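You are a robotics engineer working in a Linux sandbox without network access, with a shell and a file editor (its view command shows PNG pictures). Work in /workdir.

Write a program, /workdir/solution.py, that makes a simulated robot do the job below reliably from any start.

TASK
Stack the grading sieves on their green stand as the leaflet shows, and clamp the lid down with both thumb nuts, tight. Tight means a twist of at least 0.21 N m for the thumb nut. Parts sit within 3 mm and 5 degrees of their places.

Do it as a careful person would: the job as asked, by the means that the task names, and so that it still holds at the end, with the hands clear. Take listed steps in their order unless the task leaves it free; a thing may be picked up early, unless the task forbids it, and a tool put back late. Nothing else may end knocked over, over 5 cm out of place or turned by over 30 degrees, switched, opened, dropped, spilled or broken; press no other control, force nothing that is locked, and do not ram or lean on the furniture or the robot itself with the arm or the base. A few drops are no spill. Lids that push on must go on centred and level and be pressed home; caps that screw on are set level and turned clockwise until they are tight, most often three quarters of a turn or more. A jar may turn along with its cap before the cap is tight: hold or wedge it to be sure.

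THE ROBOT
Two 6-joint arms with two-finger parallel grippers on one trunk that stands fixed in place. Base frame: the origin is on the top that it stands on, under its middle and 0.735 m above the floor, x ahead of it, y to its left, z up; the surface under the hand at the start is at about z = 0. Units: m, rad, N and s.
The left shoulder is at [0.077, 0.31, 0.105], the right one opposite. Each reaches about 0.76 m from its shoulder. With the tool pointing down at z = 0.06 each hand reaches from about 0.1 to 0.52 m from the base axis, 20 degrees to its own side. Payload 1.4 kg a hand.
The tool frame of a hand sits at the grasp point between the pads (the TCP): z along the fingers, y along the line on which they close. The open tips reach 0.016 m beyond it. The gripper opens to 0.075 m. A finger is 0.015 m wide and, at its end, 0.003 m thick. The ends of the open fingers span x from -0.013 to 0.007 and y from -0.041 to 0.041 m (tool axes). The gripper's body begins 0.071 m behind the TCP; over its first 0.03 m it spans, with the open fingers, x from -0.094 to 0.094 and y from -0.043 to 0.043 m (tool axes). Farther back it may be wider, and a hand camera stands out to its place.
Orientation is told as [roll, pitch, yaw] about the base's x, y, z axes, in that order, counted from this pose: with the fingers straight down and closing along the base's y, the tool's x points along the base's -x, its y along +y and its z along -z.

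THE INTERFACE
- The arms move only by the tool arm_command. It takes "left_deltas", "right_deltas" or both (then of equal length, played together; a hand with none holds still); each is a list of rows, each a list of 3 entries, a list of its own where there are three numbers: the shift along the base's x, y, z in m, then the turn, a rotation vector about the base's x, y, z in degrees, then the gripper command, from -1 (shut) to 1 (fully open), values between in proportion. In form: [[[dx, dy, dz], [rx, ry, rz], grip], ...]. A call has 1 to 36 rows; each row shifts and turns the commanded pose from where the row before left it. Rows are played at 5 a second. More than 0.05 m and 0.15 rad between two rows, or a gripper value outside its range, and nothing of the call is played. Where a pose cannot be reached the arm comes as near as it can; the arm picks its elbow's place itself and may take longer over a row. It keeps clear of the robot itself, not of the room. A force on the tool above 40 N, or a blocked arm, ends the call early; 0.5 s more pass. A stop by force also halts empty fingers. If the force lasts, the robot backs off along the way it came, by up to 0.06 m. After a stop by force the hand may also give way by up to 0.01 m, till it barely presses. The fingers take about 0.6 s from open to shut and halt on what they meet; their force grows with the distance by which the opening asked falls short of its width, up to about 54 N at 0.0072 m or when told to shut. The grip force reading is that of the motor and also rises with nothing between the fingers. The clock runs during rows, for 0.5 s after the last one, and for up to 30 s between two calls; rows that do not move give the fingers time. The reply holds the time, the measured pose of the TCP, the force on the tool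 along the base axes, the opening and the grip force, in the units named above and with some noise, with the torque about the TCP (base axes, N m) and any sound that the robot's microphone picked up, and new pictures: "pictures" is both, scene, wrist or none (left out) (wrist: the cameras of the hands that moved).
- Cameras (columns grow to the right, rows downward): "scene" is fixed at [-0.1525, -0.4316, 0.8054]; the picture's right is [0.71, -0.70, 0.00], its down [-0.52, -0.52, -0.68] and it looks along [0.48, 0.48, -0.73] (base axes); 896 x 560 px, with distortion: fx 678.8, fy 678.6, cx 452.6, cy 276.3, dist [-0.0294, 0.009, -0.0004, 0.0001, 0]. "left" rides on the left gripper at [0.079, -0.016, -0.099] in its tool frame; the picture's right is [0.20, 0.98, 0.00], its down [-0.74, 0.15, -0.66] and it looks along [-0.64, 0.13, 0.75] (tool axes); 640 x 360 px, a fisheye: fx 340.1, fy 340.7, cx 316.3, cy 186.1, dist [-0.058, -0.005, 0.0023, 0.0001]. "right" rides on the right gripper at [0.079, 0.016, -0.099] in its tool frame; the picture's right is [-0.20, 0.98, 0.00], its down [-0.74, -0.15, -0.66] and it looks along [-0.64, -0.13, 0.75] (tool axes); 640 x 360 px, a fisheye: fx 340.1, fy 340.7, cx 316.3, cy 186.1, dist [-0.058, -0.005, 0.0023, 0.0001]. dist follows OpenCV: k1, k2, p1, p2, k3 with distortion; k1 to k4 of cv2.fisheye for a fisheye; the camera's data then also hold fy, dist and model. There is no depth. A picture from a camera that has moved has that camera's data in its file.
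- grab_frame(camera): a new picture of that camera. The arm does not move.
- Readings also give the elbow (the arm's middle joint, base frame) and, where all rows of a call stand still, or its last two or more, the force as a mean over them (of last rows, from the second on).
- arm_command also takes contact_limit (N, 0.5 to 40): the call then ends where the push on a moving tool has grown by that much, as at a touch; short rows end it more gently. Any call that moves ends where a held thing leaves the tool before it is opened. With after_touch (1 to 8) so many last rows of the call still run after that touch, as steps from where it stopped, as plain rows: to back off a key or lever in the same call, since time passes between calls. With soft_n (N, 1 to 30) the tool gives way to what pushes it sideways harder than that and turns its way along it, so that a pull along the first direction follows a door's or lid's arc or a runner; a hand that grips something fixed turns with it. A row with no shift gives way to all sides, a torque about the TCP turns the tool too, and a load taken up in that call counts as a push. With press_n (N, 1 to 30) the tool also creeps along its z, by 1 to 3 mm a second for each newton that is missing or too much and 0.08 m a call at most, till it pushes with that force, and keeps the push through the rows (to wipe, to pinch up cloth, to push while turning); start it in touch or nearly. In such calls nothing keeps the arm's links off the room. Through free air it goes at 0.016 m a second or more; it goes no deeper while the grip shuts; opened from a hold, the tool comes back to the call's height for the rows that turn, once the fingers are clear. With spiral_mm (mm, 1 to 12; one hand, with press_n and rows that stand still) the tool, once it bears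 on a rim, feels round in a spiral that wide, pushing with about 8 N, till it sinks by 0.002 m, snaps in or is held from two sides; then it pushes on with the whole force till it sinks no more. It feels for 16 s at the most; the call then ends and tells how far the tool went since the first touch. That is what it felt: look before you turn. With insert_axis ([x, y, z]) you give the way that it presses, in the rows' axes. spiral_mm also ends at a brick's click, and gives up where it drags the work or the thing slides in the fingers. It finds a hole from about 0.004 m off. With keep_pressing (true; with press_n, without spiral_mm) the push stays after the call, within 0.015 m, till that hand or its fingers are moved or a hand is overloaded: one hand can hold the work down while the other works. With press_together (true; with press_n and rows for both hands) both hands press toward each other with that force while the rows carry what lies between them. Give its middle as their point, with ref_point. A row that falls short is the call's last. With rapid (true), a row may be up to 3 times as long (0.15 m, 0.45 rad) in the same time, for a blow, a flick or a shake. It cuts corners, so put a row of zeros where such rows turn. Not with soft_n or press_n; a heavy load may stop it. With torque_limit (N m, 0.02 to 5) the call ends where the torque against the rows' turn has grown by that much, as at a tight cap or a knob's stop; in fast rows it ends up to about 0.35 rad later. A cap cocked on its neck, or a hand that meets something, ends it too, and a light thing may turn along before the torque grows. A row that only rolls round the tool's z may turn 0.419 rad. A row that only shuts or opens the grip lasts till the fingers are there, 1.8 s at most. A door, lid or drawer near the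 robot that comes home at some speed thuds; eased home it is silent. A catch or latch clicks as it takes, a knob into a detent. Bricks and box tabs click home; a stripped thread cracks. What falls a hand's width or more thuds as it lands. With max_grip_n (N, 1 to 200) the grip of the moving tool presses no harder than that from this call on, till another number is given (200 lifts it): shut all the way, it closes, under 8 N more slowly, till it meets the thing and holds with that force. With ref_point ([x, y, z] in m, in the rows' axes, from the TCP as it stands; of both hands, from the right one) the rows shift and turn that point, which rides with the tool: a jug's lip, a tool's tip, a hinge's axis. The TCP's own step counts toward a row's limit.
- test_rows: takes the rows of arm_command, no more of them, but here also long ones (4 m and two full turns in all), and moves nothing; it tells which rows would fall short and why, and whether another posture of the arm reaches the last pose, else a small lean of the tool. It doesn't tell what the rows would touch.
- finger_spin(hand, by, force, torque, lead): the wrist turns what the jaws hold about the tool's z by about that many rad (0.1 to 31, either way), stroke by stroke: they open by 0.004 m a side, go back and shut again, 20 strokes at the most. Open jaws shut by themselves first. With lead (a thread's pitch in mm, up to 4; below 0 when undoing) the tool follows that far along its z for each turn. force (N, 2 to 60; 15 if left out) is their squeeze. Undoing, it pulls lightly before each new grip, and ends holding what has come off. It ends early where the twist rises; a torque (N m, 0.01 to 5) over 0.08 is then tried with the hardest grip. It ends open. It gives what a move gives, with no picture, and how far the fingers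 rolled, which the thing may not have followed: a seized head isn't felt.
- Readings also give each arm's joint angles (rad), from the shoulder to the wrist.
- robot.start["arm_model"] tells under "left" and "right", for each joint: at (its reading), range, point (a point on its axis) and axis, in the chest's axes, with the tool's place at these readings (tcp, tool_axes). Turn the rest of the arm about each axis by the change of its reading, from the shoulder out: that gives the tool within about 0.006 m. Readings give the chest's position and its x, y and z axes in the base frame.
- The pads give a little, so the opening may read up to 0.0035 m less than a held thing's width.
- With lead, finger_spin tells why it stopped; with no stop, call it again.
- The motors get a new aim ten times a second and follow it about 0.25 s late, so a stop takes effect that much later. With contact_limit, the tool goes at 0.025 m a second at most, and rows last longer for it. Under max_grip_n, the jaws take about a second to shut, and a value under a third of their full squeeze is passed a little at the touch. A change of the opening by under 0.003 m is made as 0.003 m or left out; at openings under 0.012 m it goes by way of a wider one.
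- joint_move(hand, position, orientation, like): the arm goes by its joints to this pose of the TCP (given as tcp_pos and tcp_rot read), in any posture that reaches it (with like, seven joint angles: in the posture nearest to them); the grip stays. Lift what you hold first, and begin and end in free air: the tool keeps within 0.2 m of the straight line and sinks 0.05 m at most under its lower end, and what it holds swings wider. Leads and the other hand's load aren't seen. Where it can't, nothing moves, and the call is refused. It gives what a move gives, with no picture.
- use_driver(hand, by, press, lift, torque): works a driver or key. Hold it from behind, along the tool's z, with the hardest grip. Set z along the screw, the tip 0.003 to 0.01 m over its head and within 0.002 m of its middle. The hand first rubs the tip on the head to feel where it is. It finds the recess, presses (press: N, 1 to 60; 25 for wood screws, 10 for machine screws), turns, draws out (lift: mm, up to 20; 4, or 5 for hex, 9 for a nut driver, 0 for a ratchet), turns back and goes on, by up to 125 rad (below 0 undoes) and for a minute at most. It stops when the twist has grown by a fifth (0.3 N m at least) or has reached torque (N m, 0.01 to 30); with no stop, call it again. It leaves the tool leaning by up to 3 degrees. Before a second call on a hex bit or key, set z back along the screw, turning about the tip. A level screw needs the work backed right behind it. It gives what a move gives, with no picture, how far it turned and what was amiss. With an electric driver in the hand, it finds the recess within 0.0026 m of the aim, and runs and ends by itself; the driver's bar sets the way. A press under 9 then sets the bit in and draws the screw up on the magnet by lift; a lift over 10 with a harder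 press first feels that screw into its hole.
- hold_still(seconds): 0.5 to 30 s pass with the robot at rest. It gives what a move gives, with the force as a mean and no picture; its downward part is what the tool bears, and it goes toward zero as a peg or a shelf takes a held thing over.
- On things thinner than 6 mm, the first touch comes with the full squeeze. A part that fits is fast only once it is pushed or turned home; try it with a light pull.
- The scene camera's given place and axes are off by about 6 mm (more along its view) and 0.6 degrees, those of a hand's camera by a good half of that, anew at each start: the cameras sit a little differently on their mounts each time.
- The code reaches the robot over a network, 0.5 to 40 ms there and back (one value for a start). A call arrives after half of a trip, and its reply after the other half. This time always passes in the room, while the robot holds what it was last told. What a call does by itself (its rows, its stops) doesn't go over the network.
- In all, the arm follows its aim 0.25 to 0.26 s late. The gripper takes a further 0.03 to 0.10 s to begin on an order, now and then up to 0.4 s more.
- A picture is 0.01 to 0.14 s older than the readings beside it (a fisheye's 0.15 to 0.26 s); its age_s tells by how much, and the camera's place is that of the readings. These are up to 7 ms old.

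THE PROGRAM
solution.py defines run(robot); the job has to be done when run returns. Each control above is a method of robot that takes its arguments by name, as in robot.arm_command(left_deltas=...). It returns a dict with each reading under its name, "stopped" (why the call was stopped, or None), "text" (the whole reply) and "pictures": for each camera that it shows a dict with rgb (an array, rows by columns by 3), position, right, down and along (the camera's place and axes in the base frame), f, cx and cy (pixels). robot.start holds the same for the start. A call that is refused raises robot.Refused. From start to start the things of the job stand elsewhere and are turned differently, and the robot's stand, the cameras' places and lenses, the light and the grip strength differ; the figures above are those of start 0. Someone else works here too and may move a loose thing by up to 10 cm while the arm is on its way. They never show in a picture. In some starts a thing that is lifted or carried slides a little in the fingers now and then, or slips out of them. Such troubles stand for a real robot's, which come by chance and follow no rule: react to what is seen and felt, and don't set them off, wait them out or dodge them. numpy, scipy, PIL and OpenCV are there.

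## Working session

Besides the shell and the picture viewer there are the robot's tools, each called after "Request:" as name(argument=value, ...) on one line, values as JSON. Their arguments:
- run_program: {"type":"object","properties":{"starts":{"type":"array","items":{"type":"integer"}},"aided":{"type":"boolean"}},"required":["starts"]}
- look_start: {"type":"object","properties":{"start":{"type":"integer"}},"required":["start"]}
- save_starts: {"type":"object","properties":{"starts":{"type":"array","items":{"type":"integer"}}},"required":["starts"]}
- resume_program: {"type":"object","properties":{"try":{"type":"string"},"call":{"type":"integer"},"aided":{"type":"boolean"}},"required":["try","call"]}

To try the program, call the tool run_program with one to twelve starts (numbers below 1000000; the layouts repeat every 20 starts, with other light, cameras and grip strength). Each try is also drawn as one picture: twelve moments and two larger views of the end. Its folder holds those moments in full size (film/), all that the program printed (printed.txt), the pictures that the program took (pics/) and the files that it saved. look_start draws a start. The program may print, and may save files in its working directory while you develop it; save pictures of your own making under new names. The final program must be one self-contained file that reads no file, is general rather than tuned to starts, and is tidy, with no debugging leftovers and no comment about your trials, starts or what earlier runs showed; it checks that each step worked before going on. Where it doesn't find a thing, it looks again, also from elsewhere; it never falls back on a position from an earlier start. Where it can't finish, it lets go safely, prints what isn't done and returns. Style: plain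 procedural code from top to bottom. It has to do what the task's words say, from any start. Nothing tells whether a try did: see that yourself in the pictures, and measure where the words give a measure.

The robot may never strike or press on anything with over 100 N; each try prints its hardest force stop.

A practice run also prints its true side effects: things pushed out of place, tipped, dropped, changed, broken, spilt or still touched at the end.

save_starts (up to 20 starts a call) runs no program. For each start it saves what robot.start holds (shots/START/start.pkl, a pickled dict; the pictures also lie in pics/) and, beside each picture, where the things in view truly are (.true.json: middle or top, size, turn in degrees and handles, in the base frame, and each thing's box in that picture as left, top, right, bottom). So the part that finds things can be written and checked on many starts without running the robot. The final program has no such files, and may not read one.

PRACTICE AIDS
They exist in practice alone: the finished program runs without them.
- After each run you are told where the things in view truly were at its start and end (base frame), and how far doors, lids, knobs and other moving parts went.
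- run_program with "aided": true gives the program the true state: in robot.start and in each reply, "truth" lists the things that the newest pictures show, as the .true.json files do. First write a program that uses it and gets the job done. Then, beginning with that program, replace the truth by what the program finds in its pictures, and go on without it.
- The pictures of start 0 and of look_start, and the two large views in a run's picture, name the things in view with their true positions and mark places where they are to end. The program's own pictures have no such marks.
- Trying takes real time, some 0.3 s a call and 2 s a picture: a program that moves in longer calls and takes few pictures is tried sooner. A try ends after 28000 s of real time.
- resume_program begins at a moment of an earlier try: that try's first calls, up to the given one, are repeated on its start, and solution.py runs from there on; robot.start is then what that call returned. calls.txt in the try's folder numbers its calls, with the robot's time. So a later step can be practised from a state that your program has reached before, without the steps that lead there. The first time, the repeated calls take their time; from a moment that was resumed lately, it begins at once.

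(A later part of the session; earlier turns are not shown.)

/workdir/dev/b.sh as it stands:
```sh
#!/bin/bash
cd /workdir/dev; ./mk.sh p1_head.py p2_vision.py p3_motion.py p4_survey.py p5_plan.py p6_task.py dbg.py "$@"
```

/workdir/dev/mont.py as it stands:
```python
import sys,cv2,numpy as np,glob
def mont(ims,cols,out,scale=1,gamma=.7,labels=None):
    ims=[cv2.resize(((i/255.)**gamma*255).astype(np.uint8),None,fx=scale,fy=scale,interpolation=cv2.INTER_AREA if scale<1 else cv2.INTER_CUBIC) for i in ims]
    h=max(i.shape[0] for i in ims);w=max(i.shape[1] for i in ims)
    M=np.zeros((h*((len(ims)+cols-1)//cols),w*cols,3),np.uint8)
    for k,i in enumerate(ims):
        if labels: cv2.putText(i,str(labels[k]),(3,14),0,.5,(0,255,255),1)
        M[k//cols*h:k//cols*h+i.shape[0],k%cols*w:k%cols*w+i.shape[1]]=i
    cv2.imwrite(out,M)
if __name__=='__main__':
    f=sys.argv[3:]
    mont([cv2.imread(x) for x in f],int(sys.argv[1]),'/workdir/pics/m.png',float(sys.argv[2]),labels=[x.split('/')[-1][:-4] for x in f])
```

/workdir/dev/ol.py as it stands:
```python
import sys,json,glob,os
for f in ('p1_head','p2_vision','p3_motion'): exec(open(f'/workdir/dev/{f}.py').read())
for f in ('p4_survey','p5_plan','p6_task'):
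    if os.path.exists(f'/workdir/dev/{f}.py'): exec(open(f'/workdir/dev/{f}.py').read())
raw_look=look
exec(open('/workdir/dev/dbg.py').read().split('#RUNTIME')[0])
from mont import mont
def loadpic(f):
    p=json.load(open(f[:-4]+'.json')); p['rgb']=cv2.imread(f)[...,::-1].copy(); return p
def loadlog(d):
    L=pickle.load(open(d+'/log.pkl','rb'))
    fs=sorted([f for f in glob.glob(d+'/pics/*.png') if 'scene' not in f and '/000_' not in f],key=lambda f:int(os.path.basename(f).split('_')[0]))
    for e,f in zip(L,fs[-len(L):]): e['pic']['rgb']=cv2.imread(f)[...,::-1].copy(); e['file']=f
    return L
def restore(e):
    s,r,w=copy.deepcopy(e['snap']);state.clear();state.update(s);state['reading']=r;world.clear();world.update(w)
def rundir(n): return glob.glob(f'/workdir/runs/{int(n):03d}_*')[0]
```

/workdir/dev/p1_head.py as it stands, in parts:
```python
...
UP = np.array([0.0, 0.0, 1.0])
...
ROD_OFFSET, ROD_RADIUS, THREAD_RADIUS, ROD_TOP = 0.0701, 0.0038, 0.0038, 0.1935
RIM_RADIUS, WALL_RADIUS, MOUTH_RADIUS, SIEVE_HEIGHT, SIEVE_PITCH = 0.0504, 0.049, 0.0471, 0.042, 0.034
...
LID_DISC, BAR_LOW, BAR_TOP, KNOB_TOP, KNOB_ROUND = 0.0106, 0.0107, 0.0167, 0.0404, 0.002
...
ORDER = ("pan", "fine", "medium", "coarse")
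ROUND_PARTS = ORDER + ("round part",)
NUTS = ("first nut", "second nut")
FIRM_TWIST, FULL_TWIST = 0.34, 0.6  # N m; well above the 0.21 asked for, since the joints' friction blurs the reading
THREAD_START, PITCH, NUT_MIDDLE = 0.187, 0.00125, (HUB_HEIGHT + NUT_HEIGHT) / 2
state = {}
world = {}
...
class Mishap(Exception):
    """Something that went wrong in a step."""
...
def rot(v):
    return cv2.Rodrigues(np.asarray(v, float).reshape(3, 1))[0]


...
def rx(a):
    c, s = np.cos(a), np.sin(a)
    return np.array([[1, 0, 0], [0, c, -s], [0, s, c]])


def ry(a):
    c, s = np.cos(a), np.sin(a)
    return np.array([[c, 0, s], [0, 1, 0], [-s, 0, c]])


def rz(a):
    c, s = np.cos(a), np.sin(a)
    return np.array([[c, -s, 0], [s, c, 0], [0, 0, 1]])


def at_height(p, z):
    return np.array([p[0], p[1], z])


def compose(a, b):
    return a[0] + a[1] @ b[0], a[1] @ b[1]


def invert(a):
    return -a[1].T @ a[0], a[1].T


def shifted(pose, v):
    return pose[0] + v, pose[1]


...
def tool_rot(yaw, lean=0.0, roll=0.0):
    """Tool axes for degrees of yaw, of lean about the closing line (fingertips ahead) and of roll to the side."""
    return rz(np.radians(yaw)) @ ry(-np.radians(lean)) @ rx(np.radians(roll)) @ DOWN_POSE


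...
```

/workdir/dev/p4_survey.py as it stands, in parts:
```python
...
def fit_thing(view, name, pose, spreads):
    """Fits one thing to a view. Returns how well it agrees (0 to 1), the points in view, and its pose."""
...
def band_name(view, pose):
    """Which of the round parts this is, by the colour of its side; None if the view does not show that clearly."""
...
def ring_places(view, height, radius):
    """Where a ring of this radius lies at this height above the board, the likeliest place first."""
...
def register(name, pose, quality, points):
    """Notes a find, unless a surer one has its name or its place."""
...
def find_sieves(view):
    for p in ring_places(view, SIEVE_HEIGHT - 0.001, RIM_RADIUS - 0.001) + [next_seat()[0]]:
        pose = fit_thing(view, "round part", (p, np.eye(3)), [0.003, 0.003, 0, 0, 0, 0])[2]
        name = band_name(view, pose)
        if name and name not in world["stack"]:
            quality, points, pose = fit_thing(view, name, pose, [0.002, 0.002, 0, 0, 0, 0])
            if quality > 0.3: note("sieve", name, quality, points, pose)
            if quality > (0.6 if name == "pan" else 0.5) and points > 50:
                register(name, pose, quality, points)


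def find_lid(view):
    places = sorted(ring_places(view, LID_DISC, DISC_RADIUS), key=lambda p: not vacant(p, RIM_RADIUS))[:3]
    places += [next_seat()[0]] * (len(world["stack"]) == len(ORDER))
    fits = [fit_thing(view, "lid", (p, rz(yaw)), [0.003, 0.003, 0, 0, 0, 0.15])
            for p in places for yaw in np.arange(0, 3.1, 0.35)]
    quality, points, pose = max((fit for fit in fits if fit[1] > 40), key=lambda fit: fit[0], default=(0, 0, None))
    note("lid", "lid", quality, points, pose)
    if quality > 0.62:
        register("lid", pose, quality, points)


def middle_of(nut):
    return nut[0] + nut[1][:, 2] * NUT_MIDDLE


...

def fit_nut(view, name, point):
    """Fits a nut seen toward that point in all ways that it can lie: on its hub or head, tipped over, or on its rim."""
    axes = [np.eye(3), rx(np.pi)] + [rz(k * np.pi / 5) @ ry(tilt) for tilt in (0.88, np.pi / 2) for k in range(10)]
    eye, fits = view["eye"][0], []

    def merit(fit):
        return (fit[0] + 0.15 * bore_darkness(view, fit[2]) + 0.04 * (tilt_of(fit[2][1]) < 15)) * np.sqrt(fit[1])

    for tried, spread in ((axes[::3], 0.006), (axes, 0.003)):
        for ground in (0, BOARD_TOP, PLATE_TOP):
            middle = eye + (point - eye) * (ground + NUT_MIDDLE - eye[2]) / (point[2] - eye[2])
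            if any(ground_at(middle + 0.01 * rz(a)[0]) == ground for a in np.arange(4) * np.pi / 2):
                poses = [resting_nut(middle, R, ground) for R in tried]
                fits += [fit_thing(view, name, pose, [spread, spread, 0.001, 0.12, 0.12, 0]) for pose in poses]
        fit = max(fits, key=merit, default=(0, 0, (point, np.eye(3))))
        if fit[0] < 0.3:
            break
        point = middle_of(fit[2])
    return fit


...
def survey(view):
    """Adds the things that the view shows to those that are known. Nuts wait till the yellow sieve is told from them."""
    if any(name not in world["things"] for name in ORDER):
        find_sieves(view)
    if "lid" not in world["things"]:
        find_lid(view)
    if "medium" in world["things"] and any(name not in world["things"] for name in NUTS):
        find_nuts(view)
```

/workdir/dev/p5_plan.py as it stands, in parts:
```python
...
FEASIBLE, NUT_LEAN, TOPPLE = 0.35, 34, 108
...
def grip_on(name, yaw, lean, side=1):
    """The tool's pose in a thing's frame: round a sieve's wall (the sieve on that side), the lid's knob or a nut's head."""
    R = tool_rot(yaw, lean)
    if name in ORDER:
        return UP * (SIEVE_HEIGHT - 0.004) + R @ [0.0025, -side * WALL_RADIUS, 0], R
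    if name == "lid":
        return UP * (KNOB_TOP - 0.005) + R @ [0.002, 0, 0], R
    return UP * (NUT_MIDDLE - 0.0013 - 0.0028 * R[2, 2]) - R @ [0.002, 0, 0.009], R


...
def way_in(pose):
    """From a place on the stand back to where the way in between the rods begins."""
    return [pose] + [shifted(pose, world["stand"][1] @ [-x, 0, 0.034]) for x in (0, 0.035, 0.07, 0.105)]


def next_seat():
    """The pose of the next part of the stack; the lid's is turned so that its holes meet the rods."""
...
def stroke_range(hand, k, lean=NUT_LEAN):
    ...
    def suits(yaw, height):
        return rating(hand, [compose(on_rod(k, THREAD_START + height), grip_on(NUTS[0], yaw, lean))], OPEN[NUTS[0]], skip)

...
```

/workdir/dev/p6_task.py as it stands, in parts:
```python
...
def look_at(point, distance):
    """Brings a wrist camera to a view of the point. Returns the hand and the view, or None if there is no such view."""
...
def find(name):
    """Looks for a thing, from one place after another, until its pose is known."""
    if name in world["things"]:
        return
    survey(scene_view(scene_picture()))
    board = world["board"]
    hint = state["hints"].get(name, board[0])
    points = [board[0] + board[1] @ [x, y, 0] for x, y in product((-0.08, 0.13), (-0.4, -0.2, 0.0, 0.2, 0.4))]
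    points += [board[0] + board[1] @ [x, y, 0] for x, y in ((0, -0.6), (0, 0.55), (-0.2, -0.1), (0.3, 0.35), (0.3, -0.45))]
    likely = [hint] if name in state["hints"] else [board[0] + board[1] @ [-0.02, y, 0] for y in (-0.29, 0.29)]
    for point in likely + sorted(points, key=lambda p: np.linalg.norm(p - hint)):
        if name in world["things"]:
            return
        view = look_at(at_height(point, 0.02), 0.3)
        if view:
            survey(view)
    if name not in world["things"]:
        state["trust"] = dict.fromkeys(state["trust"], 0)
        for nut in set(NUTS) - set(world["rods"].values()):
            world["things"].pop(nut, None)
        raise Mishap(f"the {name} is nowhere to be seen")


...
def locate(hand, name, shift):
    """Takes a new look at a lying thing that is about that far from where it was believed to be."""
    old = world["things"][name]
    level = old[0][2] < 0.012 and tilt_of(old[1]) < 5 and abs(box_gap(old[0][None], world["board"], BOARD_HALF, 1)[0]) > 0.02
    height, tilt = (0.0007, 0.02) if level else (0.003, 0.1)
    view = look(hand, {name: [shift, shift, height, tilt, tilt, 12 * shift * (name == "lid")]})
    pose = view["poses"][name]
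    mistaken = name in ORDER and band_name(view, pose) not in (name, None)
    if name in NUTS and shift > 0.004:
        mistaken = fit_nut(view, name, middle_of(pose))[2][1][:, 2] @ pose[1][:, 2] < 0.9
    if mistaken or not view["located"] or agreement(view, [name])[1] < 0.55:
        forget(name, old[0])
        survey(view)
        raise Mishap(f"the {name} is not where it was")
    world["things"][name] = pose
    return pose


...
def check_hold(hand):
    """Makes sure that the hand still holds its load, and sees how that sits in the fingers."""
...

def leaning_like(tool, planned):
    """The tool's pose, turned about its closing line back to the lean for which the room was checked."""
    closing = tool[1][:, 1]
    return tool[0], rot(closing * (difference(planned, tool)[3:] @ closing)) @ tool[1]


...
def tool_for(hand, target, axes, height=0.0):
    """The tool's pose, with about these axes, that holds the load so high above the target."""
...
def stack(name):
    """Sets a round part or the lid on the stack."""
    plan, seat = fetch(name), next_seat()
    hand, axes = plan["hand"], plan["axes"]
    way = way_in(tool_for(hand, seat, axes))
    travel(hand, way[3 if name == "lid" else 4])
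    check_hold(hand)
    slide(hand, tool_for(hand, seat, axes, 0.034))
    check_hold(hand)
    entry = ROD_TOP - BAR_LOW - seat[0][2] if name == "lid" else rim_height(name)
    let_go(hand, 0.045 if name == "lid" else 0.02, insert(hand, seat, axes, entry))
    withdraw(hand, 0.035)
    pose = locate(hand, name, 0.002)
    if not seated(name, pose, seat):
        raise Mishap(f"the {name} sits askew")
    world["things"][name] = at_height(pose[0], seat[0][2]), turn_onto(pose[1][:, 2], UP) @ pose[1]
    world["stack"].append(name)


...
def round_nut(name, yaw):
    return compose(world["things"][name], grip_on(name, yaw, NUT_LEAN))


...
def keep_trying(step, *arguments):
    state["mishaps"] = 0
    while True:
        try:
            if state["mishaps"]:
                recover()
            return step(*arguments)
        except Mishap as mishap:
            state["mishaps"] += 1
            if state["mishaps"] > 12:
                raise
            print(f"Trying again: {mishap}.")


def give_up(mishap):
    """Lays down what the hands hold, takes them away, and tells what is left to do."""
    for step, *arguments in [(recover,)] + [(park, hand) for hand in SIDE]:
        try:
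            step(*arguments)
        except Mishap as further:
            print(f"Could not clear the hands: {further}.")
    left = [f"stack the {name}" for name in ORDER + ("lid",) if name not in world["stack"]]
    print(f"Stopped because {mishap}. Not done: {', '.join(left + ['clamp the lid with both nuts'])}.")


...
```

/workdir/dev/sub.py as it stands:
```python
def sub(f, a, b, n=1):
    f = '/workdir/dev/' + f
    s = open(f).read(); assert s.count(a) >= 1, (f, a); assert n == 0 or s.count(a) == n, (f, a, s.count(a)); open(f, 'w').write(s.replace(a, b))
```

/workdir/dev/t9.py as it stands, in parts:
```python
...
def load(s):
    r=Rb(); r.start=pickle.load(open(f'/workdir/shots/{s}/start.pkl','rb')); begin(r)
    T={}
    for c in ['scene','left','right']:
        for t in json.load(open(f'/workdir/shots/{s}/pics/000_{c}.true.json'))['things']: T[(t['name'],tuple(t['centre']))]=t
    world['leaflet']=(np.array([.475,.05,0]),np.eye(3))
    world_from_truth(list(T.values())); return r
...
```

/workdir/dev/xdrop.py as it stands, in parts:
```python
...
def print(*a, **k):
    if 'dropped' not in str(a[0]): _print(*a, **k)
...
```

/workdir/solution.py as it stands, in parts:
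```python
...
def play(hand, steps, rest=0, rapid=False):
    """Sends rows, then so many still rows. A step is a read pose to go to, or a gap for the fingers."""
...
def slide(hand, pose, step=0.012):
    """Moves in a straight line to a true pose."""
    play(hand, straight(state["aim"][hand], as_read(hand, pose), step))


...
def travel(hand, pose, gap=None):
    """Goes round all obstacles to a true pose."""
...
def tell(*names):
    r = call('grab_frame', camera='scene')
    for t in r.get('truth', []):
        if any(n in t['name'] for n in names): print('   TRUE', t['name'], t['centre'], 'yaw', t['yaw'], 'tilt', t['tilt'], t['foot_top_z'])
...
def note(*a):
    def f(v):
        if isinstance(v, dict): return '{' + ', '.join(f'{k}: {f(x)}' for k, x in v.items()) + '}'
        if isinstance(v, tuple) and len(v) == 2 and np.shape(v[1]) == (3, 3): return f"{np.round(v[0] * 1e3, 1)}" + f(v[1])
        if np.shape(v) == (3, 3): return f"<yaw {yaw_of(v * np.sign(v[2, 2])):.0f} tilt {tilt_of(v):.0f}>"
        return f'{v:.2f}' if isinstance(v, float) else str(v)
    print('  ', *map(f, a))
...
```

```bash
cd /workdir && grep -n "" runs/049_start555/trace.txt | sed -n '/start_nut.*second/,$p' | grep -v "h/miss\|     lower" | sed -E 's/ d \[.*(second nut|first nut):/ \1:/' | cut -c1-200 | head -210
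```

```text
154:>> start_nut c260 t441.0 second nut
155:>> find c260 t441.0 second nut
156:   nut 2 0.88 37 [241.2 433.1   9.1]<yaw -0 tilt 2>
157:>> study_nut c260 t441.0 second nut
158:>> look_at c260 t441.0
159:   look57 c262 l ok d [ 1.3 -1.6 -0.9] [-0.3 -0.4  0. ] sd [0.5 1.3 0.6] board:59/1.00
160:   nut 2 0.90 88 [242.  434.1   8.8]<yaw -0 tilt 2>
161:   plan second nut {rating: 0.91, hand: left, grip: [-1.2 -3.2 21.8]<yaw 70 tilt 146>, axes: <yaw 28 tilt 146>, rod: 1, last: -72.39}
162:>> pick c262 t449.3 second nut
163:   look58 c265 l ok second nut:88/1.00 | second nut [241.4 433.2   9.2] tilt 2.6
164:   look59 c268 l ok second nut:94/0.96 | second nut [241.1 433.    9.5] tilt 2.3
165:   look60 c273 l ok second nut:66/0.97 | second nut [237.4 431.5  66.9] tilt 2.2
166:   STOP arm_command stopped in row 6 (left hand): the held thing left the tool; the commanded pose is now the measured one
167:Trying again: the left arm did not get there (stopped in row 6 (left hand): the held thing left the tool; the commanded pose is now the measured one).
168:>> recover c274 t468.4
169:>> run_down c276 t470.2 -1
170:>> start_nut c276 t470.2 second nut
171:>> find c276 t470.2 second nut
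172:   nut 178 0.68 43 [278.1 459.1  26.9]<yaw 180 tilt 178>
173:>> study_nut c276 t470.2 second nut
174:>> look_at c276 t470.2
175:   look61 c278 l ok d [-0.   0.3  0.7] [ 0.1 -0.  -0. ] sd [0.6 0.9 0.3] board:57/1.00
176:   nut 178 0.83 95 [280.6 461.6  26.4]<yaw 180 tilt 178>
177:   plan second nut {rating: -1.19, hand: left, grip: [ 3.2 -1.2 21.8]<yaw 160 tilt 146>, axes: <yaw 28 tilt 146>, rod: 1, last: -72.39}
178:   relay second nut {rating: 0.80, hand: left, grip: [-1.1  4.1  0.6]<yaw 105 tilt 40>, pose: [267.5 294.6  27.5]<yaw 179 tilt 105>}
179:>> pick c278 t474.2 second nut
180:   look62 c280 l ok second nut:71/0.96 | second nut [279.6 459.1  28. ] tilt 179.1
181:   nut 87 0.65 59 [287.7 454.2  22.4]<yaw -142 tilt 87>
182:Trying again: the second nut is not where it was.
183:>> recover c280 t481.0
184:>> run_down c281 t484.0 -1
185:>> start_nut c281 t484.0 second nut
186:>> find c281 t484.0 second nut
187:>> study_nut c281 t484.0 second nut
188:>> look_at c281 t484.0
189:   look63 c283 l ok d [ 0.1 -0.  -0.5] [ 0.  -0.1  0.1] sd [0.6 0.9 0.4] board:61/1.00
190:   nut 176 0.85 88 [281.1 462.3  26.8]<yaw 180 tilt 176>
191:   plan second nut {rating: -1.19, hand: left, grip: [ 3.3 -0.6 21.8]<yaw 170 tilt 146>, axes: <yaw 28 tilt 146>, rod: 1, last: -72.39}
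192:   relay second nut {rating: 0.83, hand: left, grip: [-2.1  3.7  0.6]<yaw 120 tilt 40>, pose: [267.5 294.6  27.5]<yaw -176 tilt 105>}
193:>> pick c283 t488.0 second nut
194:   look64 c285 l ok second nut:77/0.96 | second nut [279.9 460.1  27.5] tilt 179.0
195:   look65 c288 l ok second nut:92/0.90 | second nut [280.2 461.2  26.9] tilt 178.4
196:   look66 c294 l ok second nut:69/0.83 | second nut [277.7 459.8  82.1] tilt 179.1
197:>> put_down c294 t507.1 left
198:   look67 c297 l ok second nut:68/0.85 | second nut [271.4 298.9  85.4] tilt 105.5
201:>> find c307 t528.2 second nut
202:>> study_nut c307 t528.2 second nut
203:>> look_at c307 t528.2
204:   look68 c309 l ok d [-0.5  1.7 -0.8] [-0.1 -0.   0.1] sd [0.4 0.3 0.3] board:89/0.99 plate:51/0.75 seat:15/0.53 rods:24/1.00 pan:24/0.79 fine:41/0.76 medium:16/0.88
205:   nut 89 0.74 83 [273.2 293.2  22.9]<yaw -102 tilt 89>
206:   plan second nut {rating: 0.03, hand: left, grip: [-3.3  0.6 21.8]<yaw -10 tilt 146>, axes: <yaw 28 tilt 146>, rod: 1, last: -72.39}
207:   relay second nut {rating: 1.09, hand: left, grip: [-8.5 -0.   6.9]<yaw -180 tilt 80>, pose: [240.2 253.2  19.2]<yaw -108 tilt 65>}
208:>> pick c309 t536.3 second nut
209:   look69 c311 l ok second nut:82/0.89 | second nut [272.2 293.1  22.8] tilt 89.7
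210:   look70 c314 l ok second nut:90/0.98 | second nut [272.  293.   23.6] tilt 89.5
211:   look71 c320 l ok second nut:65/0.97 | second nut [270.8 293.5  80.1] tilt 89.0
212:>> put_down c320 t558.8 left
213:   look72 c323 l ok second nut:65/0.98 | second nut [240.  252.8  75.8] tilt 65.3
214:   STOP arm_command stopped in row 4 (left hand): the held thing left the tool; the commanded pose is now the measured one
215:Trying again: the left arm did not get there (stopped in row 4 (left hand): the held thing left the tool; the commanded pose is now the measured one).
216:>> recover c324 t564.7
217:>> run_down c326 t566.9 -1
218:>> start_nut c326 t566.9 second nut
219:>> find c326 t566.9 second nut
220:   nut 176 0.69 49 [224.4 203.7  26.8]<yaw 180 tilt 176>
221:>> study_nut c326 t566.9 second nut
222:>> look_at c326 t566.9
223:   look73 c330 l ok d [ 0.5 -0.1 -0. ] [-0.1 -0.1  0.1] sd [0.3 0.4 0.2] board:78/0.86 plate:84/0.57 seat:16/0.50 rods:10/0.80 pan:28/0.89 fine:25/1.00 medium:15/1.00
224:   nut 178 0.77 86 [224.5 203.8  27.4]<yaw 180 tilt 178>
225:   plan second nut {rating: -0.84, hand: left, grip: [ 3.3 -0.6 21.8]<yaw 170 tilt 146>, axes: <yaw 28 tilt 146>, rod: 1, last: -72.39}
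226:   relay second nut {rating: 0.87, hand: left, grip: [ 0.  -4.3  0.6]<yaw -90 tilt 40>, pose: [267.5 294.6  27.5]<yaw -5 tilt 105>}
227:>> pick c330 t579.2 second nut
228:   look74 c333 l ok second nut:78/0.91 | second nut [225.1 204.3  27.7] tilt 178.9
229:   look75 c336 l ok second nut:92/0.86 | second nut [224.6 203.2  27.4] tilt 178.9
230:   STOP arm_command stopped in row 6 (left hand): the held thing left the tool; the commanded pose is now the measured one
231:Trying again: the left arm did not get there (stopped in row 6 (left hand): the held thing left the tool; the commanded pose is now the measured one).
232:>> recover c340 t596.8
233:>> run_down c341 t597.7 -1
234:>> start_nut c341 t597.7 second nut
235:>> find c341 t597.7 second nut
236:   nut 3 0.75 37 [209.8 199.3   9. ]<yaw -0 tilt 3>
237:>> study_nut c341 t597.7 second nut
238:>> look_at c341 t597.7
239:   look76 c344 l ok d [-0.3 -0.9 -0.6] [-0.3 -0.4 -0. ] sd [0.3 0.4 0.3] board:104/0.90 plate:71/0.79 seat:13/0.69 rods:32/0.97 pan:22/1.00 fine:38/0.97 medium:38/1.00
240:   nut 177 0.79 86 [212.5 202.   26.9]<yaw 180 tilt 177>
241:   plan second nut {rating: -0.78, hand: left, grip: [ 2.6  2.2 21.8]<yaw -140 tilt 146>, axes: <yaw 28 tilt 146>, rod: 1, last: -72.39}
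242:   relay second nut {rating: 0.81, hand: left, grip: [-4.1  1.1  0.6]<yaw 165 tilt 40>, pose: [267.5 294.6  27.5]<yaw -141 tilt 105>}
243:>> pick c344 t606.9 second nut
244:   look77 c346 l ok second nut:83/0.95 | second nut [213.2 202.4  25.8] tilt 178.5
245:   look78 c348 l ok second nut:92/0.92 | second nut [213.3 202.9  26.1] tilt 178.6
246:   look79 c354 l ok second nut:70/0.81 | second nut [211.2 204.5  83.4] tilt 179.4
247:>> put_down c354 t624.7 left
248:   look80 c356 l ok second nut:70/0.83 | second nut [266.6 295.5  86. ] tilt 105.1
251:>> find c366 t641.9 second nut
252:>> study_nut c366 t641.9 second nut
253:>> look_at c366 t641.9
254:   look81 c368 l ok d [ 0.3 -1.1  0.6] [-0.1 -0.2 -0.4] sd [0.3 0.4 0.3] board:84/0.98 plate:72/0.94 seat:20/0.45 rods:32/0.97 pan:36/0.92 fine:59/0.93 medium:57/0.93 coarse:15/0.67
255:   nut 90 0.79 94 [259.6 294.6  22.9]<yaw -102 tilt 90>
256:   plan second nut {rating: 0.03, hand: left, grip: [-3.3  0.6 21.8]<yaw -10 tilt 146>, axes: <yaw 28 tilt 146>, rod: 1, last: -72.39}
257:   relay second nut {rating: 1.11, hand: left, grip: [-9.  -0.   8.9]<yaw -180 tilt 90>, pose: [230.8 274.6  17. ]<yaw 54 tilt 55>}
258:>> pick c368 t650.7 second nut
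259:   look82 c370 l ok second nut:89/0.92 | second nut [258.3 296.5  22.8] tilt 89.8
260:   look83 c373 l ok second nut:92/0.93 | second nut [258.3 296.3  23.3] tilt 89.4
261:   look84 c378 l ok second nut:64/0.94 | second nut [256.2 296.5  79.8] tilt 88.4
262:>> put_down c378 t673.9 left
263:   STOP arm_command stopped in row 9 (left hand): the held thing left the tool; the commanded pose is now the measured one
264:   SOUND 379 heard: thud
265:Trying again: the left arm did not get there (stopped in row 9 (left hand): the held thing left the tool; the commanded pose is now the measured one).
266:>> recover c379 t676.4
267:>> run_down c380 t677.3 -1
268:>> start_nut c380 t677.3 second nut
269:>> find c380 t677.3 second nut
270:   nut 177 0.73 32 [364.7 271.   26.9]<yaw -180 tilt 177>
271:>> study_nut c380 t677.3 second nut
272:>> look_at c380 t677.3
273:   look85 c383 l ok d [ 0.3 -1.3 -0.2] [-0.1  0.3 -0.1] sd [0.2 0.6 0.2] board:93/0.99 plate:63/0.83 seat:12/0.33 rods:30/0.77 pan:21/0.95 fine:36/0.78 medium:23/0.96
274:   nut 174 0.70 88 [365.8 272.9  27.7]<yaw 180 tilt 174>
275:   plan second nut {rating: -1.39, hand: left, grip: [ 1.7  2.9 21.8]<yaw -120 tilt 146>, axes: <yaw 28 tilt 146>, rod: 1, last: -72.39}
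276:   relay second nut {rating: 0.86, hand: left, grip: [ 0.  -4.3  0.6]<yaw -90 tilt 40>, pose: [267.5 294.6  27.5]<yaw -5 tilt 105>}
277:>> pick c383 t686.6 second nut
278:   look86 c385 l ok second nut:69/0.77 | second nut [365.6 272.5  26.7] tilt 176.9
279:   nut 172 0.45 54 [362.8 285.4  26.5]<yaw -180 tilt 172>
280:Trying again: the second nut is not where it was.
281:>> recover c385 t693.0
282:>> run_down c385 t693.0 -1
283:>> start_nut c385 t693.0 second nut
284:>> find c385 t693.0 second nut
285:   nut 176 0.68 33 [365.  271.4  26.9]<yaw -180 tilt 176>
286:>> study_nut c385 t693.0 second nut
287:>> look_at c385 t693.0
288:   look87 c387 l ok d [ 0.6 -0.6  0.4] [-0.1 -0.1 -0.3] sd [0.3 0.5 0.2] board:93/0.99 plate:72/0.79 seat:17/0.47 rods:26/0.85 pan:30/0.90 fine:26/0.88 medium:18/0.94
289:   nut 178 0.67 88 [365.2 273.   27.7]<yaw -180 tilt 178>
290:   plan second nut {rating: -1.39, hand: left, grip: [ 2.2 -2.6 21.8]<yaw 130 tilt 146>, axes: <yaw 28 tilt 146>, rod: 1, last: -67.39}
291:   relay second nut {rating: 0.85, hand: left, grip: [-1.1 -4.1  0.6]<yaw -105 tilt 40>, pose: [267.5 294.6  27.5]<yaw -9 tilt 105>}
292:>> pick c387 t698.9 second nut
293:   look88 c390 l ok second nut:71/0.87 | second nut [364.8 275.2  28.7] tilt 178.3
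294:   nut 83 0.51 61 [351.4 290.5  21.7]<yaw -33 tilt 83>
295:Trying again: the second nut is not where it was.
296:>> recover c390 t705.9
297:>> run_down c390 t705.9 -1
298:>> start_nut c390 t705.9 second nut
299:>> find c390 t705.9 second nut
300:   nut 176 0.72 32 [365.  271.4  26.9]<yaw -180 tilt 176>
301:>> study_nut c390 t705.9 second nut
302:>> look_at c390 t705.9
303:   look89 c392 l ok d [ 0.1 -0.8  0.1] [-0.   0.  -0.1] sd [0.2 0.5 0.2] board:94/0.98 plate:65/0.75 seat:12/0.08 rods:30/0.93 pan:21/0.95 fine:35/0.74 medium:27/0.93
304:   nut 176 0.69 87 [365.8 273.4  28.1]<yaw 180 tilt 176>
305:   plan second nut {rating: -1.37, hand: left, grip: [ 2.6 -2.2 21.8]<yaw 140 tilt 146>, axes: <yaw 28 tilt 146>, rod: 1, last: -72.39}
306:   relay second nut {rating: 0.89, hand: left, grip: [-4.1 -1.1  0.6]<yaw -165 tilt 40>, pose: [261.5 293.5  27.5]<yaw -19 tilt 105>}
307:>> pick c392 t711.1 second nut
308:   look90 c394 l ok second nut:75/0.91 | second nut [365.2 272.8  27. ] tilt 178.6
309:   look91 c397 l ok second nut:92/0.96 | second nut [366.3 272.9  26.5] tilt 178.1
310:   STOP arm_command stopped in row 6 (left hand): the held thing left the tool; the commanded pose is now the measured one
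311:Trying again: the left arm did not get there (stopped in row 6 (left hand): the held thing left the tool; the commanded pose is now the measured one).
312:>> recover c406 t733.9
313:>> run_down c408 t736.1 -1
314:>> start_nut c408 t736.1 second nut
315:>> find c408 t736.1 second nut
316:   nut 171 0.83 34 [365.3 277.2  26.9]<yaw 180 tilt 171>
317:>> study_nut c408 t736.1 second nut
318:>> look_at c408 t736.1
319:   look92 c410 l ok d [ 0.3 -0.3 -0.3] [-0.  -0.   0.1] sd [0.2 0.5 0.2] board:95/0.98 plate:61/0.82 seat:12/0.00 rods:30/0.80 pan:20/0.95 fine:36/0.72 medium:19/0.89
320:   nut 178 0.68 86 [365.5 276.5  27.9]<yaw 180 tilt 178>
321:   plan second nut {rating: -1.38, hand: left, grip: [ 2.2 -2.6 21.8]<yaw 130 tilt 146>, axes: <yaw 28 tilt 146>, rod: 1, last: -72.39}
322:   relay second nut {rating: 0.88, hand: left, grip: [-1.1 -4.1  0.6]<yaw -105 tilt 40>, pose: [297.4 294.7  27.5]<yaw -8 tilt 105>}
323:>> pick c410 t741.9 second nut
324:   look93 c412 l ok second nut:77/0.87 | second nut [365.  278.4  28.1] tilt 177.5
325:   nut 49 0.54 64 [355.3 282.6  15.3]<yaw 36 tilt 49>
326:Trying again: the second nut is not where it was.
327:>> recover c412 t747.6
328:>> run_down c412 t747.6 -1
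329:>> start_nut c412 t747.6 second nut
330:>> find c412 t747.6 second nut
331:   nut 175 0.77 36 [363.6 274.6  26.9]<yaw -180 tilt 175>
332:>> study_nut c412 t747.6 second nut
333:>> look_at c412 t747.6
334:   look94 c414 l ok d [ 0.4 -0.4  0.1] [ 0.   0.  -0.1] sd [0.3 0.4 0.2] board:96/0.99 plate:72/0.81 seat:16/0.44 rods:14/0.79 pan:30/0.87 fine:24/0.83 medium:18/0.89
335:   nut 178 0.72 87 [365.1 276.7  27.4]<yaw -180 tilt 178>
336:   plan second nut {rating: -1.38, hand: left, grip: [ 2.2 -2.6 21.8]<yaw 130 tilt 146>, axes: <yaw 28 tilt 146>, rod: 1, last: -72.39}
337:   relay second nut {rating: 0.84, hand: left, grip: [-4.1 -1.1  0.6]<yaw -165 tilt 40>, pose: [261.5 293.5  27.5]<yaw -19 tilt 105>}
338:>> pick c414 t753.1 second nut
339:   look95 c416 l ok second nut:65/0.92 | second nut [363.8 277.1  27.1] tilt 175.5
340:   nut 89 0.60 60 [361.9 286.3  22.4]<yaw -144 tilt 89>
341:Trying again: the second nut is not where it was.
342:>> recover c416 t760.5
343:>> run_down c417 t763.9 -1
344:>> start_nut c417 t763.9 second nut
345:>> find c417 t763.9 second nut
346:>> study_nut c417 t763.9 second nut
347:>> look_at c417 t763.9
348:   look96 c419 l ok d [0.6 0.3 0.1] [-0.  -0.1 -0.2] sd [0.4 0.5 0.3] board:79/1.00 plate:79/0.78 seat:17/0.65 rods:1/0.00 pan:31/0.90 fine:32/0.88 medium:15/1.00
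349:   nut 178 0.75 85 [365.3 277.3  27.6]<yaw -180 tilt 178>
350:   plan second nut {rating: -1.36, hand: left, grip: [ 2.6 -2.2 21.8]<yaw 140 tilt 146>, axes: <yaw 28 tilt 146>, rod: 1, last: -72.39}
351:   relay second nut {rating: 0.87, hand: left, grip: [-4.1 -1.1  0.6]<yaw -165 tilt 40>, pose: [267.5 294.6  27.5]<yaw -49 tilt 105>}
352:>> pick c419 t767.5 second nut
353:   look97 c421 l ok second nut:74/0.96 | second nut [365.4 276.9  26.5] tilt 178.2
354:   nut 179 0.80 73 [364.7 277.   27.1]<yaw -180 tilt 179>
355:Trying again: the second nut is not where it was.
356:>> recover c421 t774.8
357:>> run_down c422 t778.5 -1
358:>> start_nut c422 t778.5 second nut
359:>> find c422 t778.5 second nut
360:>> study_nut c422 t778.5 second nut
361:>> look_at c422 t778.5
362:   look98 c424 l ok d [ 0.2 -0.3 -0.3] [0.  0.1 0. ] sd [0.3 0.4 0.2] board:95/0.99 plate:74/0.78 seat:16/0.50 rods:14/0.93 pan:30/0.97 fine:22/0.91 medium:14/0.93
363:   nut 178 0.72 86 [364.9 276.4  27.6]<yaw -180 tilt 178>
364:   plan second nut {rating: -1.38, hand: left, grip: [ 2.2 -2.6 21.8]<yaw 130 tilt 146>, axes: <yaw 28 tilt 146>, rod: 1, last: -72.39}
365:   relay second nut {rating: 0.87, hand: left, grip: [-2.1 -3.7  0.6]<yaw -120 tilt 40>, pose: [267.5 294.6  27.5]<yaw -13 tilt 105>}
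366:>> pick c424 t782.8 second nut
367:   look99 c426 l ok second nut:70/0.87 | second nut [364.  278.9  28.6] tilt 178.9
```

```bash
cd /workdir && python3 - <<'E'
import glob,re,collections
tot=collections.Counter(); picks=collections.Counter()
for d in sorted(glob.glob('runs/0[3-9]*_start*')):
    try: T=open(d+'/trace.txt').read().split('\n')
    except: continue
    cur=None; ev=[]; step=''
    for l in T:
        m=re.match(r'>> pick c\d+ t[\d.]+ (.*)',l)
        if m: cur=m.group(1); picks['nut' if 'nut' in cur else 'lid' if cur=='lid' else 'sieve']+=1
        if l.startswith('>>'): step=l.split()[1]
        if l.startswith('Trying') and ('left the tool' in l or 'slipped' in l):
            r=re.search(r'row (\d+)',l)
            ev.append(f"{cur}:{step}:{r.group(1) if r else '-'}"); tot['nut' if 'nut' in cur else 'lid' if cur=='lid' else 'sieve']+=1
    if ev: print(d,ev)
print(tot,picks)
E
```

```text
runs/031_start407 ['first nut:pick:18', 'first nut:put_down:8']
runs/031_start415 ['first nut:pick:13', 'first nut:put_down:17', 'first nut:pick:-', 'first nut:pick:4']
runs/031_start418 ['first nut:pick:5']
runs/037_start456 ['second nut:pick:5', 'second nut:pick:5']
runs/038_start460 ['first nut:pick:8']
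runs/044_start529 ['pan:pick:5']
runs/044_start531 ['second nut:tighten:4', 'second nut:tighten:4']
runs/045_start534 ['second nut:tighten:4', 'second nut:tighten:4']
runs/045_start535 ['second nut:tighten:3', 'second nut:tighten:4', 'second nut:tighten:3']
runs/045_start540 ['second nut:pick:5']
runs/046_start534 ['medium:pick:5']
runs/049_start545 ['second nut:pick:5']
runs/049_start548 ['first nut:pick:6']
runs/049_start551 ['lid:insert:2']
runs/049_start553 ['medium:insert:-']
runs/049_start555 ['second nut:pick:6', 'second nut:put_down:4', 'second nut:pick:6', 'second nut:put_down:9', 'second nut:pick:6']
Counter({'nut': 25, 'sieve': 3, 'lid': 1}) Counter({'sieve': 268, 'nut': 224, 'lid': 68})
```

```bash
cd /workdir/dev && cat > t_slide.py <<'E'
exec(open('ol.py').read())
for d in sorted(glob.glob('/workdir/runs/0[3-9]*_start*')):
    try: L=pickle.load(open(d+'/log.pkl','rb'))
    except: continue
    ev=[]
    for i,e in enumerate(L):
        h=e['snap'][0]['held'][e['hand']]
        if h and e['free'] and h[0] in e['free'] and e['seen'][h[0]][1]>0.55:
            new=compose(invert(e['tool']),e['poses'][h[0]])
            piv=(SIEVE_HEIGHT if h[0] in ORDER else KNOB_TOP-0.01 if h[0]=='lid' else 0.012)*UP
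            dp=(new[0]+new[1]@piv)-(h[1][0]+h[1][1]@piv); ang=np.degrees(np.arccos(np.clip(new[1][:,2]@h[1][1][:,2],-1,1)))
            if np.linalg.norm(dp)>0.003 or ang>5: ev.append(f"{h[0]}#{i} {np.round(dp*1e3,1)} {ang:.0f}deg")
    if ev: print(d.split('/')[-1],ev)
E
python3 t_slide.py | cut -c1-330
```

```text
030_start409 ['coarse#27 [-2.5 -0.2  1.8] 1deg']
031_start402 ['first nut#75 [-0.  -4.5 -1.8] 1deg']
031_start403 ['coarse#28 [2.2 0.1 5.1] 2deg', 'first nut#54 [ 1.4 -0.1  2.7] 1deg']
031_start418 ['fine#15 [-3.3 -0.7  0.5] 1deg', 'fine#16 [1.6 0.5 2.8] 1deg']
033_start402 ['first nut#4 [-1.2  0.4  2.5] 9deg']
037_start452 ['pan#3 [-2.5 -0.5  1.6] 1deg', 'fine#12 [1.9 0.3 2.8] 0deg']
037_start453 ['first nut#47 [ 2.5  0.7 -4.1] 3deg']
037_start455 ['pan#4 [-2.5 -1.7 -1. ] 1deg', 'fine#13 [0.1 0.3 1.7] 6deg', 'fine#15 [ 0.9 -0.   2.9] 1deg']
037_start456 ['pan#3 [-2.7  0.   1.6] 0deg']
037_start457 ['pan#5 [2.4 0.1 4. ] 0deg', 'fine#13 [1.6 0.1 2.6] 3deg', 'medium#20 [-0.5  0.2  3.6] 2deg']
037_start459 ['coarse#28 [ 4.8 -1.1  3.8] 5deg', 'coarse#29 [-0.8  1.5  5.4] 3deg']
038_start460 ['pan#3 [1.3 0.4 3.2] 3deg', 'fine#10 [-3.4  0.5  1.1] 0deg', 'fine#11 [3.1 0.5 5.2] 3deg']
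038_start461 ['second nut#68 [-1.3  0.2 -0.1] 6deg']
038_start463 ['medium#22 [2.8 0.2 5.1] 1deg', 'first nut#47 [3.2 0.1 3.4] 2deg']
038_start465 ['coarse#35 [ 2.5 -0.2  5.8] 2deg']
041_start512 ['pan#4 [2.8 0.  3.6] 2deg', 'medium#20 [0.9 0.5 3.3] 1deg']
044_start521 ['second nut#69 [-1.7  1.   0.6] 6deg', 'second nut#70 [ 2.8 -0.4 -2.8] 1deg']
044_start524 ['fine#13 [ 0.6 -0.   3.3] 1deg']
044_start525 ['fine#20 [-2.1 -1.7 -1.8] 2deg', 'coarse#36 [-2.6  2.   0.4] 1deg']
044_start528 ['lid#35 [4.3 0.1 4.7] 1deg']
044_start529 ['fine#28 [4.4 0.8 9.8] 6deg']
044_start531 ['fine#11 [ 1.9 -0.6  5.2] 0deg']
045_start532 ['pan#3 [-3.8  0.  -0.4] 1deg']
045_start540 ['fine#11 [0.8 0.6 2.1] 7deg']
045_start543 ['pan#2 [-2.3 -1.   2.2] 1deg', 'fine#12 [3.  0.3 7.6] 4deg']
046_start536 ['medium#23 [-0.3  1.5  3.9] 1deg']
049_start547 ['medium#19 [-3.   0.5  0.8] 1deg']
049_start549 ['second nut#66 [ 2.1  1.7 -1.9] 0deg']
049_start551 ['lid#38 [10.5  0.2 14.9] 1deg']
049_start552 ['fine#12 [-3.1 -1.1 -2.1] 2deg', 'medium#20 [-2.8 -0.2  1.7] 1deg', 'coarse#31 [1.3 0.2 3.5] 1deg', 'lid#38 [3.  0.1 5.1] 0deg']
049_start553 ['fine#17 [ 1.  -0.2  4.7] 2deg', 'fine#18 [2.2 0.5 5. ] 4deg', 'medium#26 [13.8 -0.9 19.7] 5deg']
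049_start554 ['medium#21 [-3.   0.2 -0.4] 2deg']
049_start555 ['pan#5 [ 2.7 -0.4  6.9] 5deg', 'medium#21 [1.5 0.6 5.4] 6deg']
```

```bash
cd /workdir/dev && for f in p1_head p2_vision p3_motion p4_survey p5_plan p6_task; do cp $f.py keep/${f}_v4.py; done && python3 - <<'E'
from sub import sub
# deeper carrying grip on nuts; strokes keep theirs
sub('p5_plan.py','''    return UP * (NUT_MIDDLE - 0.0013 - 0.0028 * R[2, 2]) - R @ [0.002, 0, 0.009], R
''','''    return UP * (NUT_MIDDLE - 0.0026 - 0.0042 * R[2, 2]) - R @ [0.002, 0, 0.005], R


def turning_grip(yaw, lean):
    """The tool's pose round a nut on its rod: with the fingertips only, which leaves room above the lid."""
    R = tool_rot(yaw, lean)
    return UP * (NUT_MIDDLE + 0.001) - R @ [0.002, 0, 0.009], R
''')
sub('p5_plan.py','grip_on(NUTS[0], yaw, lean))]','turning_grip(yaw, lean))]')
sub('p6_task.py','grip_on(name, yaw, NUT_LEAN))','turning_grip(yaw, NUT_LEAN))')
# rival hypothesis has to be better
sub('p6_task.py','''        mistaken = fit_nut(view, name, middle_of(pose))[2][1][:, 2] @ pose[1][:, 2] < 0.9
''','''        mistaken = fit_nut(view, name, middle_of(pose), [pose])[2][1][:, 2] @ pose[1][:, 2] < 0.9
''')
sub('p4_survey.py','''def fit_nut(view, name, point):
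    """Fits a nut seen toward that point in all ways that it can lie: on its hub or head, tipped over, or on its rim."""
    axes = [np.eye(3), rx(np.pi)] + [rz(k * np.pi / 5) @ ry(tilt) for tilt in (0.88, np.pi / 2) for k in range(10)]
    eye, fits = view["eye"][0], []
''','''def fit_nut(view, name, point, guesses=()):
    """Fits a nut seen toward that point in all ways that it can lie: on its hub or head, tipped over, or on its rim."""
    axes = [np.eye(3), rx(np.pi)] + [rz(k * np.pi / 5) @ ry(tilt) for tilt in (0.88, np.pi / 2) for k in range(10)]
    eye, fits = view["eye"][0], [fit_thing(view, name, pose, [0.0005] * 3 + [0.02, 0.02, 0]) for pose in guesses]
''')
sub('p6_task.py','if state["mishaps"] > 12:','if state["mishaps"] > 24:')
# hanging by its edge
sub('p6_task.py','''def leaning_like(''','''def check_depth(hand):
    """A part that has slid down to the fingertips is not brought over the stack, but laid down and taken anew."""
    name, held = state["held"][hand]
    if invert(held)[0][2] > (KNOB_TOP if name == "lid" else SIEVE_HEIGHT) + 0.008:
        raise Mishap(f"the {name} hangs by its edge")


def leaning_like(''')
sub('p6_task.py','''    way = way_in(tool_for(hand, seat, axes))
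    travel(hand, way[3 if name == "lid" else 4])
    check_hold(hand)
''','''    check_depth(hand)
    travel(hand, way_in(tool_for(hand, seat, axes))[3 if name == "lid" else 4])
    check_hold(hand)
    check_depth(hand)
''')
# search on the stack
sub('p4_survey.py','''    for p in ring_places(view, SIEVE_HEIGHT - 0.001, RIM_RADIUS - 0.001) + [next_seat()[0]]:
''','''    for p in ring_places(view, SIEVE_HEIGHT - 0.001, RIM_RADIUS - 0.001):
''')
sub('p4_survey.py','''    places += [next_seat()[0]] * (len(world["stack"]) == len(ORDER))
''','')
sub('p4_survey.py','''def middle_of(nut):''','''def find_on_stack(view, name):
    """The next part may have fallen on the stack: askew on the rim below it or, the lid, tipped on the rods' ends."""
    seat = next_seat()
    poses = [shifted(seat, [x, y, 0.004]) for x, y in product(np.arange(-2, 3) * 0.012, (-0.01, 0, 0.01))]
    if name == "lid":
        poses = [(p, rz(yaw) @ R) for p, R in poses[1::3] for yaw in (-0.4, 0, 0.4)]
        for about_bar, across in product((-0.4, 0, 0.4), (-0.18, 0, 0.18)):
            R = seat[1] @ rot([about_bar, across, 0])
            poses.append((at_height(seat[0], ROD_TOP - ROD_OFFSET * abs(across)) - R[:, 2] * BAR_LOW, R))
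    fits = [fit_thing(view, name, pose, [0.005, 0.005, 0.003, 0.1, 0.1, 0.12 * (name == "lid")]) for pose in poses]
    quality, points, pose = max(fits, key=lambda fit: fit[0] ** 2 * fit[1])
    note("on stack", name, quality, points, pose)
    if quality > 0.6 and points > 50 and (name == "lid" or band_name(view, pose) in (name, None)):
        register(name, pose, quality, points)


def middle_of(nut):''')
sub('p4_survey.py','''    if any(name not in world["things"] for name in ORDER):
        find_sieves(view)
''','''    for name in PARTS[len(world["stack"]):][:1]:
        if name in state["hints"] and name not in world["things"]:
            find_on_stack(view, name)
    if any(name not in world["things"] for name in ORDER):
        find_sieves(view)
''')
sub('p1_head.py','''ROUND_PARTS = ORDER + ("round part",)
''','''PARTS, ROUND_PARTS = ORDER + ("lid",), ORDER + ("round part",)
''')
sub('p6_task.py','''    for point in likely + sorted(points, key=lambda p: np.linalg.norm(p - hint)):
        if name in world["things"]:
            return
        view = look_at(at_height(point, 0.02), 0.3)
''','''    points = [at_height(p, 0.02) for p in likely + sorted(points, key=lambda p: np.linalg.norm(p - hint))]
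    if name in PARTS and name in state["hints"]:
        points.insert(int(np.linalg.norm(hint - world["stand"][0]) > 0.1), next_seat()[0] + UP * 0.03)
    for point in points:
        if name in world["things"]:
            return
        view = look_at(point, 0.3 if point[2] < 0.03 else 0.22)
''')
s=open('p6_task.py').read().replace('ORDER + ("lid",)','PARTS'); open('p6_task.py','w').write(s)
E
grep -n 'ORDER + ("lid"' p[1-6]_[hvmspt]*.py
cat > xdrop.py <<'E'
_insert = insert
DROPS = {}
def insert(hand, target, axes, entry):
    name = state['held'][hand][0]
    rng = DROPS.setdefault('rng', np.random.default_rng(int(abs(world['stand'][0][0]) * 1e6)))
    if name in PARTS and DROPS.get(name, 0) < (3 if name == 'lid' else 1):
        DROPS[name] = DROPS.get(name, 0) + 1
        off = world['stand'][1] @ [-rng.uniform(0, 0.05) * (rng.random() < 0.7), rng.normal() * 0.002, 0]
        h = entry + rng.uniform(0.004, 0.034 - entry)
        pose = shifted(tool_for(hand, target, axes, h), off)
        slide(hand, pose); play(hand, [0.05 if name == 'lid' else 0.02], rest=4)
        print('! drop', name, np.round(off * 1e3), round(h * 1e3), 'seat', np.round(target[0], 3)); tell(name)
        raise Mishap(f'the {name} was let fall')
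    return _insert(hand, target, axes, entry)
def clamp(): pass
E
./b.sh xdrop.py && python3 -c "import ast;ast.parse(open('/workdir/solution.py').read())"
```

```text
p1_head.py:34:PARTS, ROUND_PARTS = ORDER + ("lid",), ORDER + ("round part",)
```

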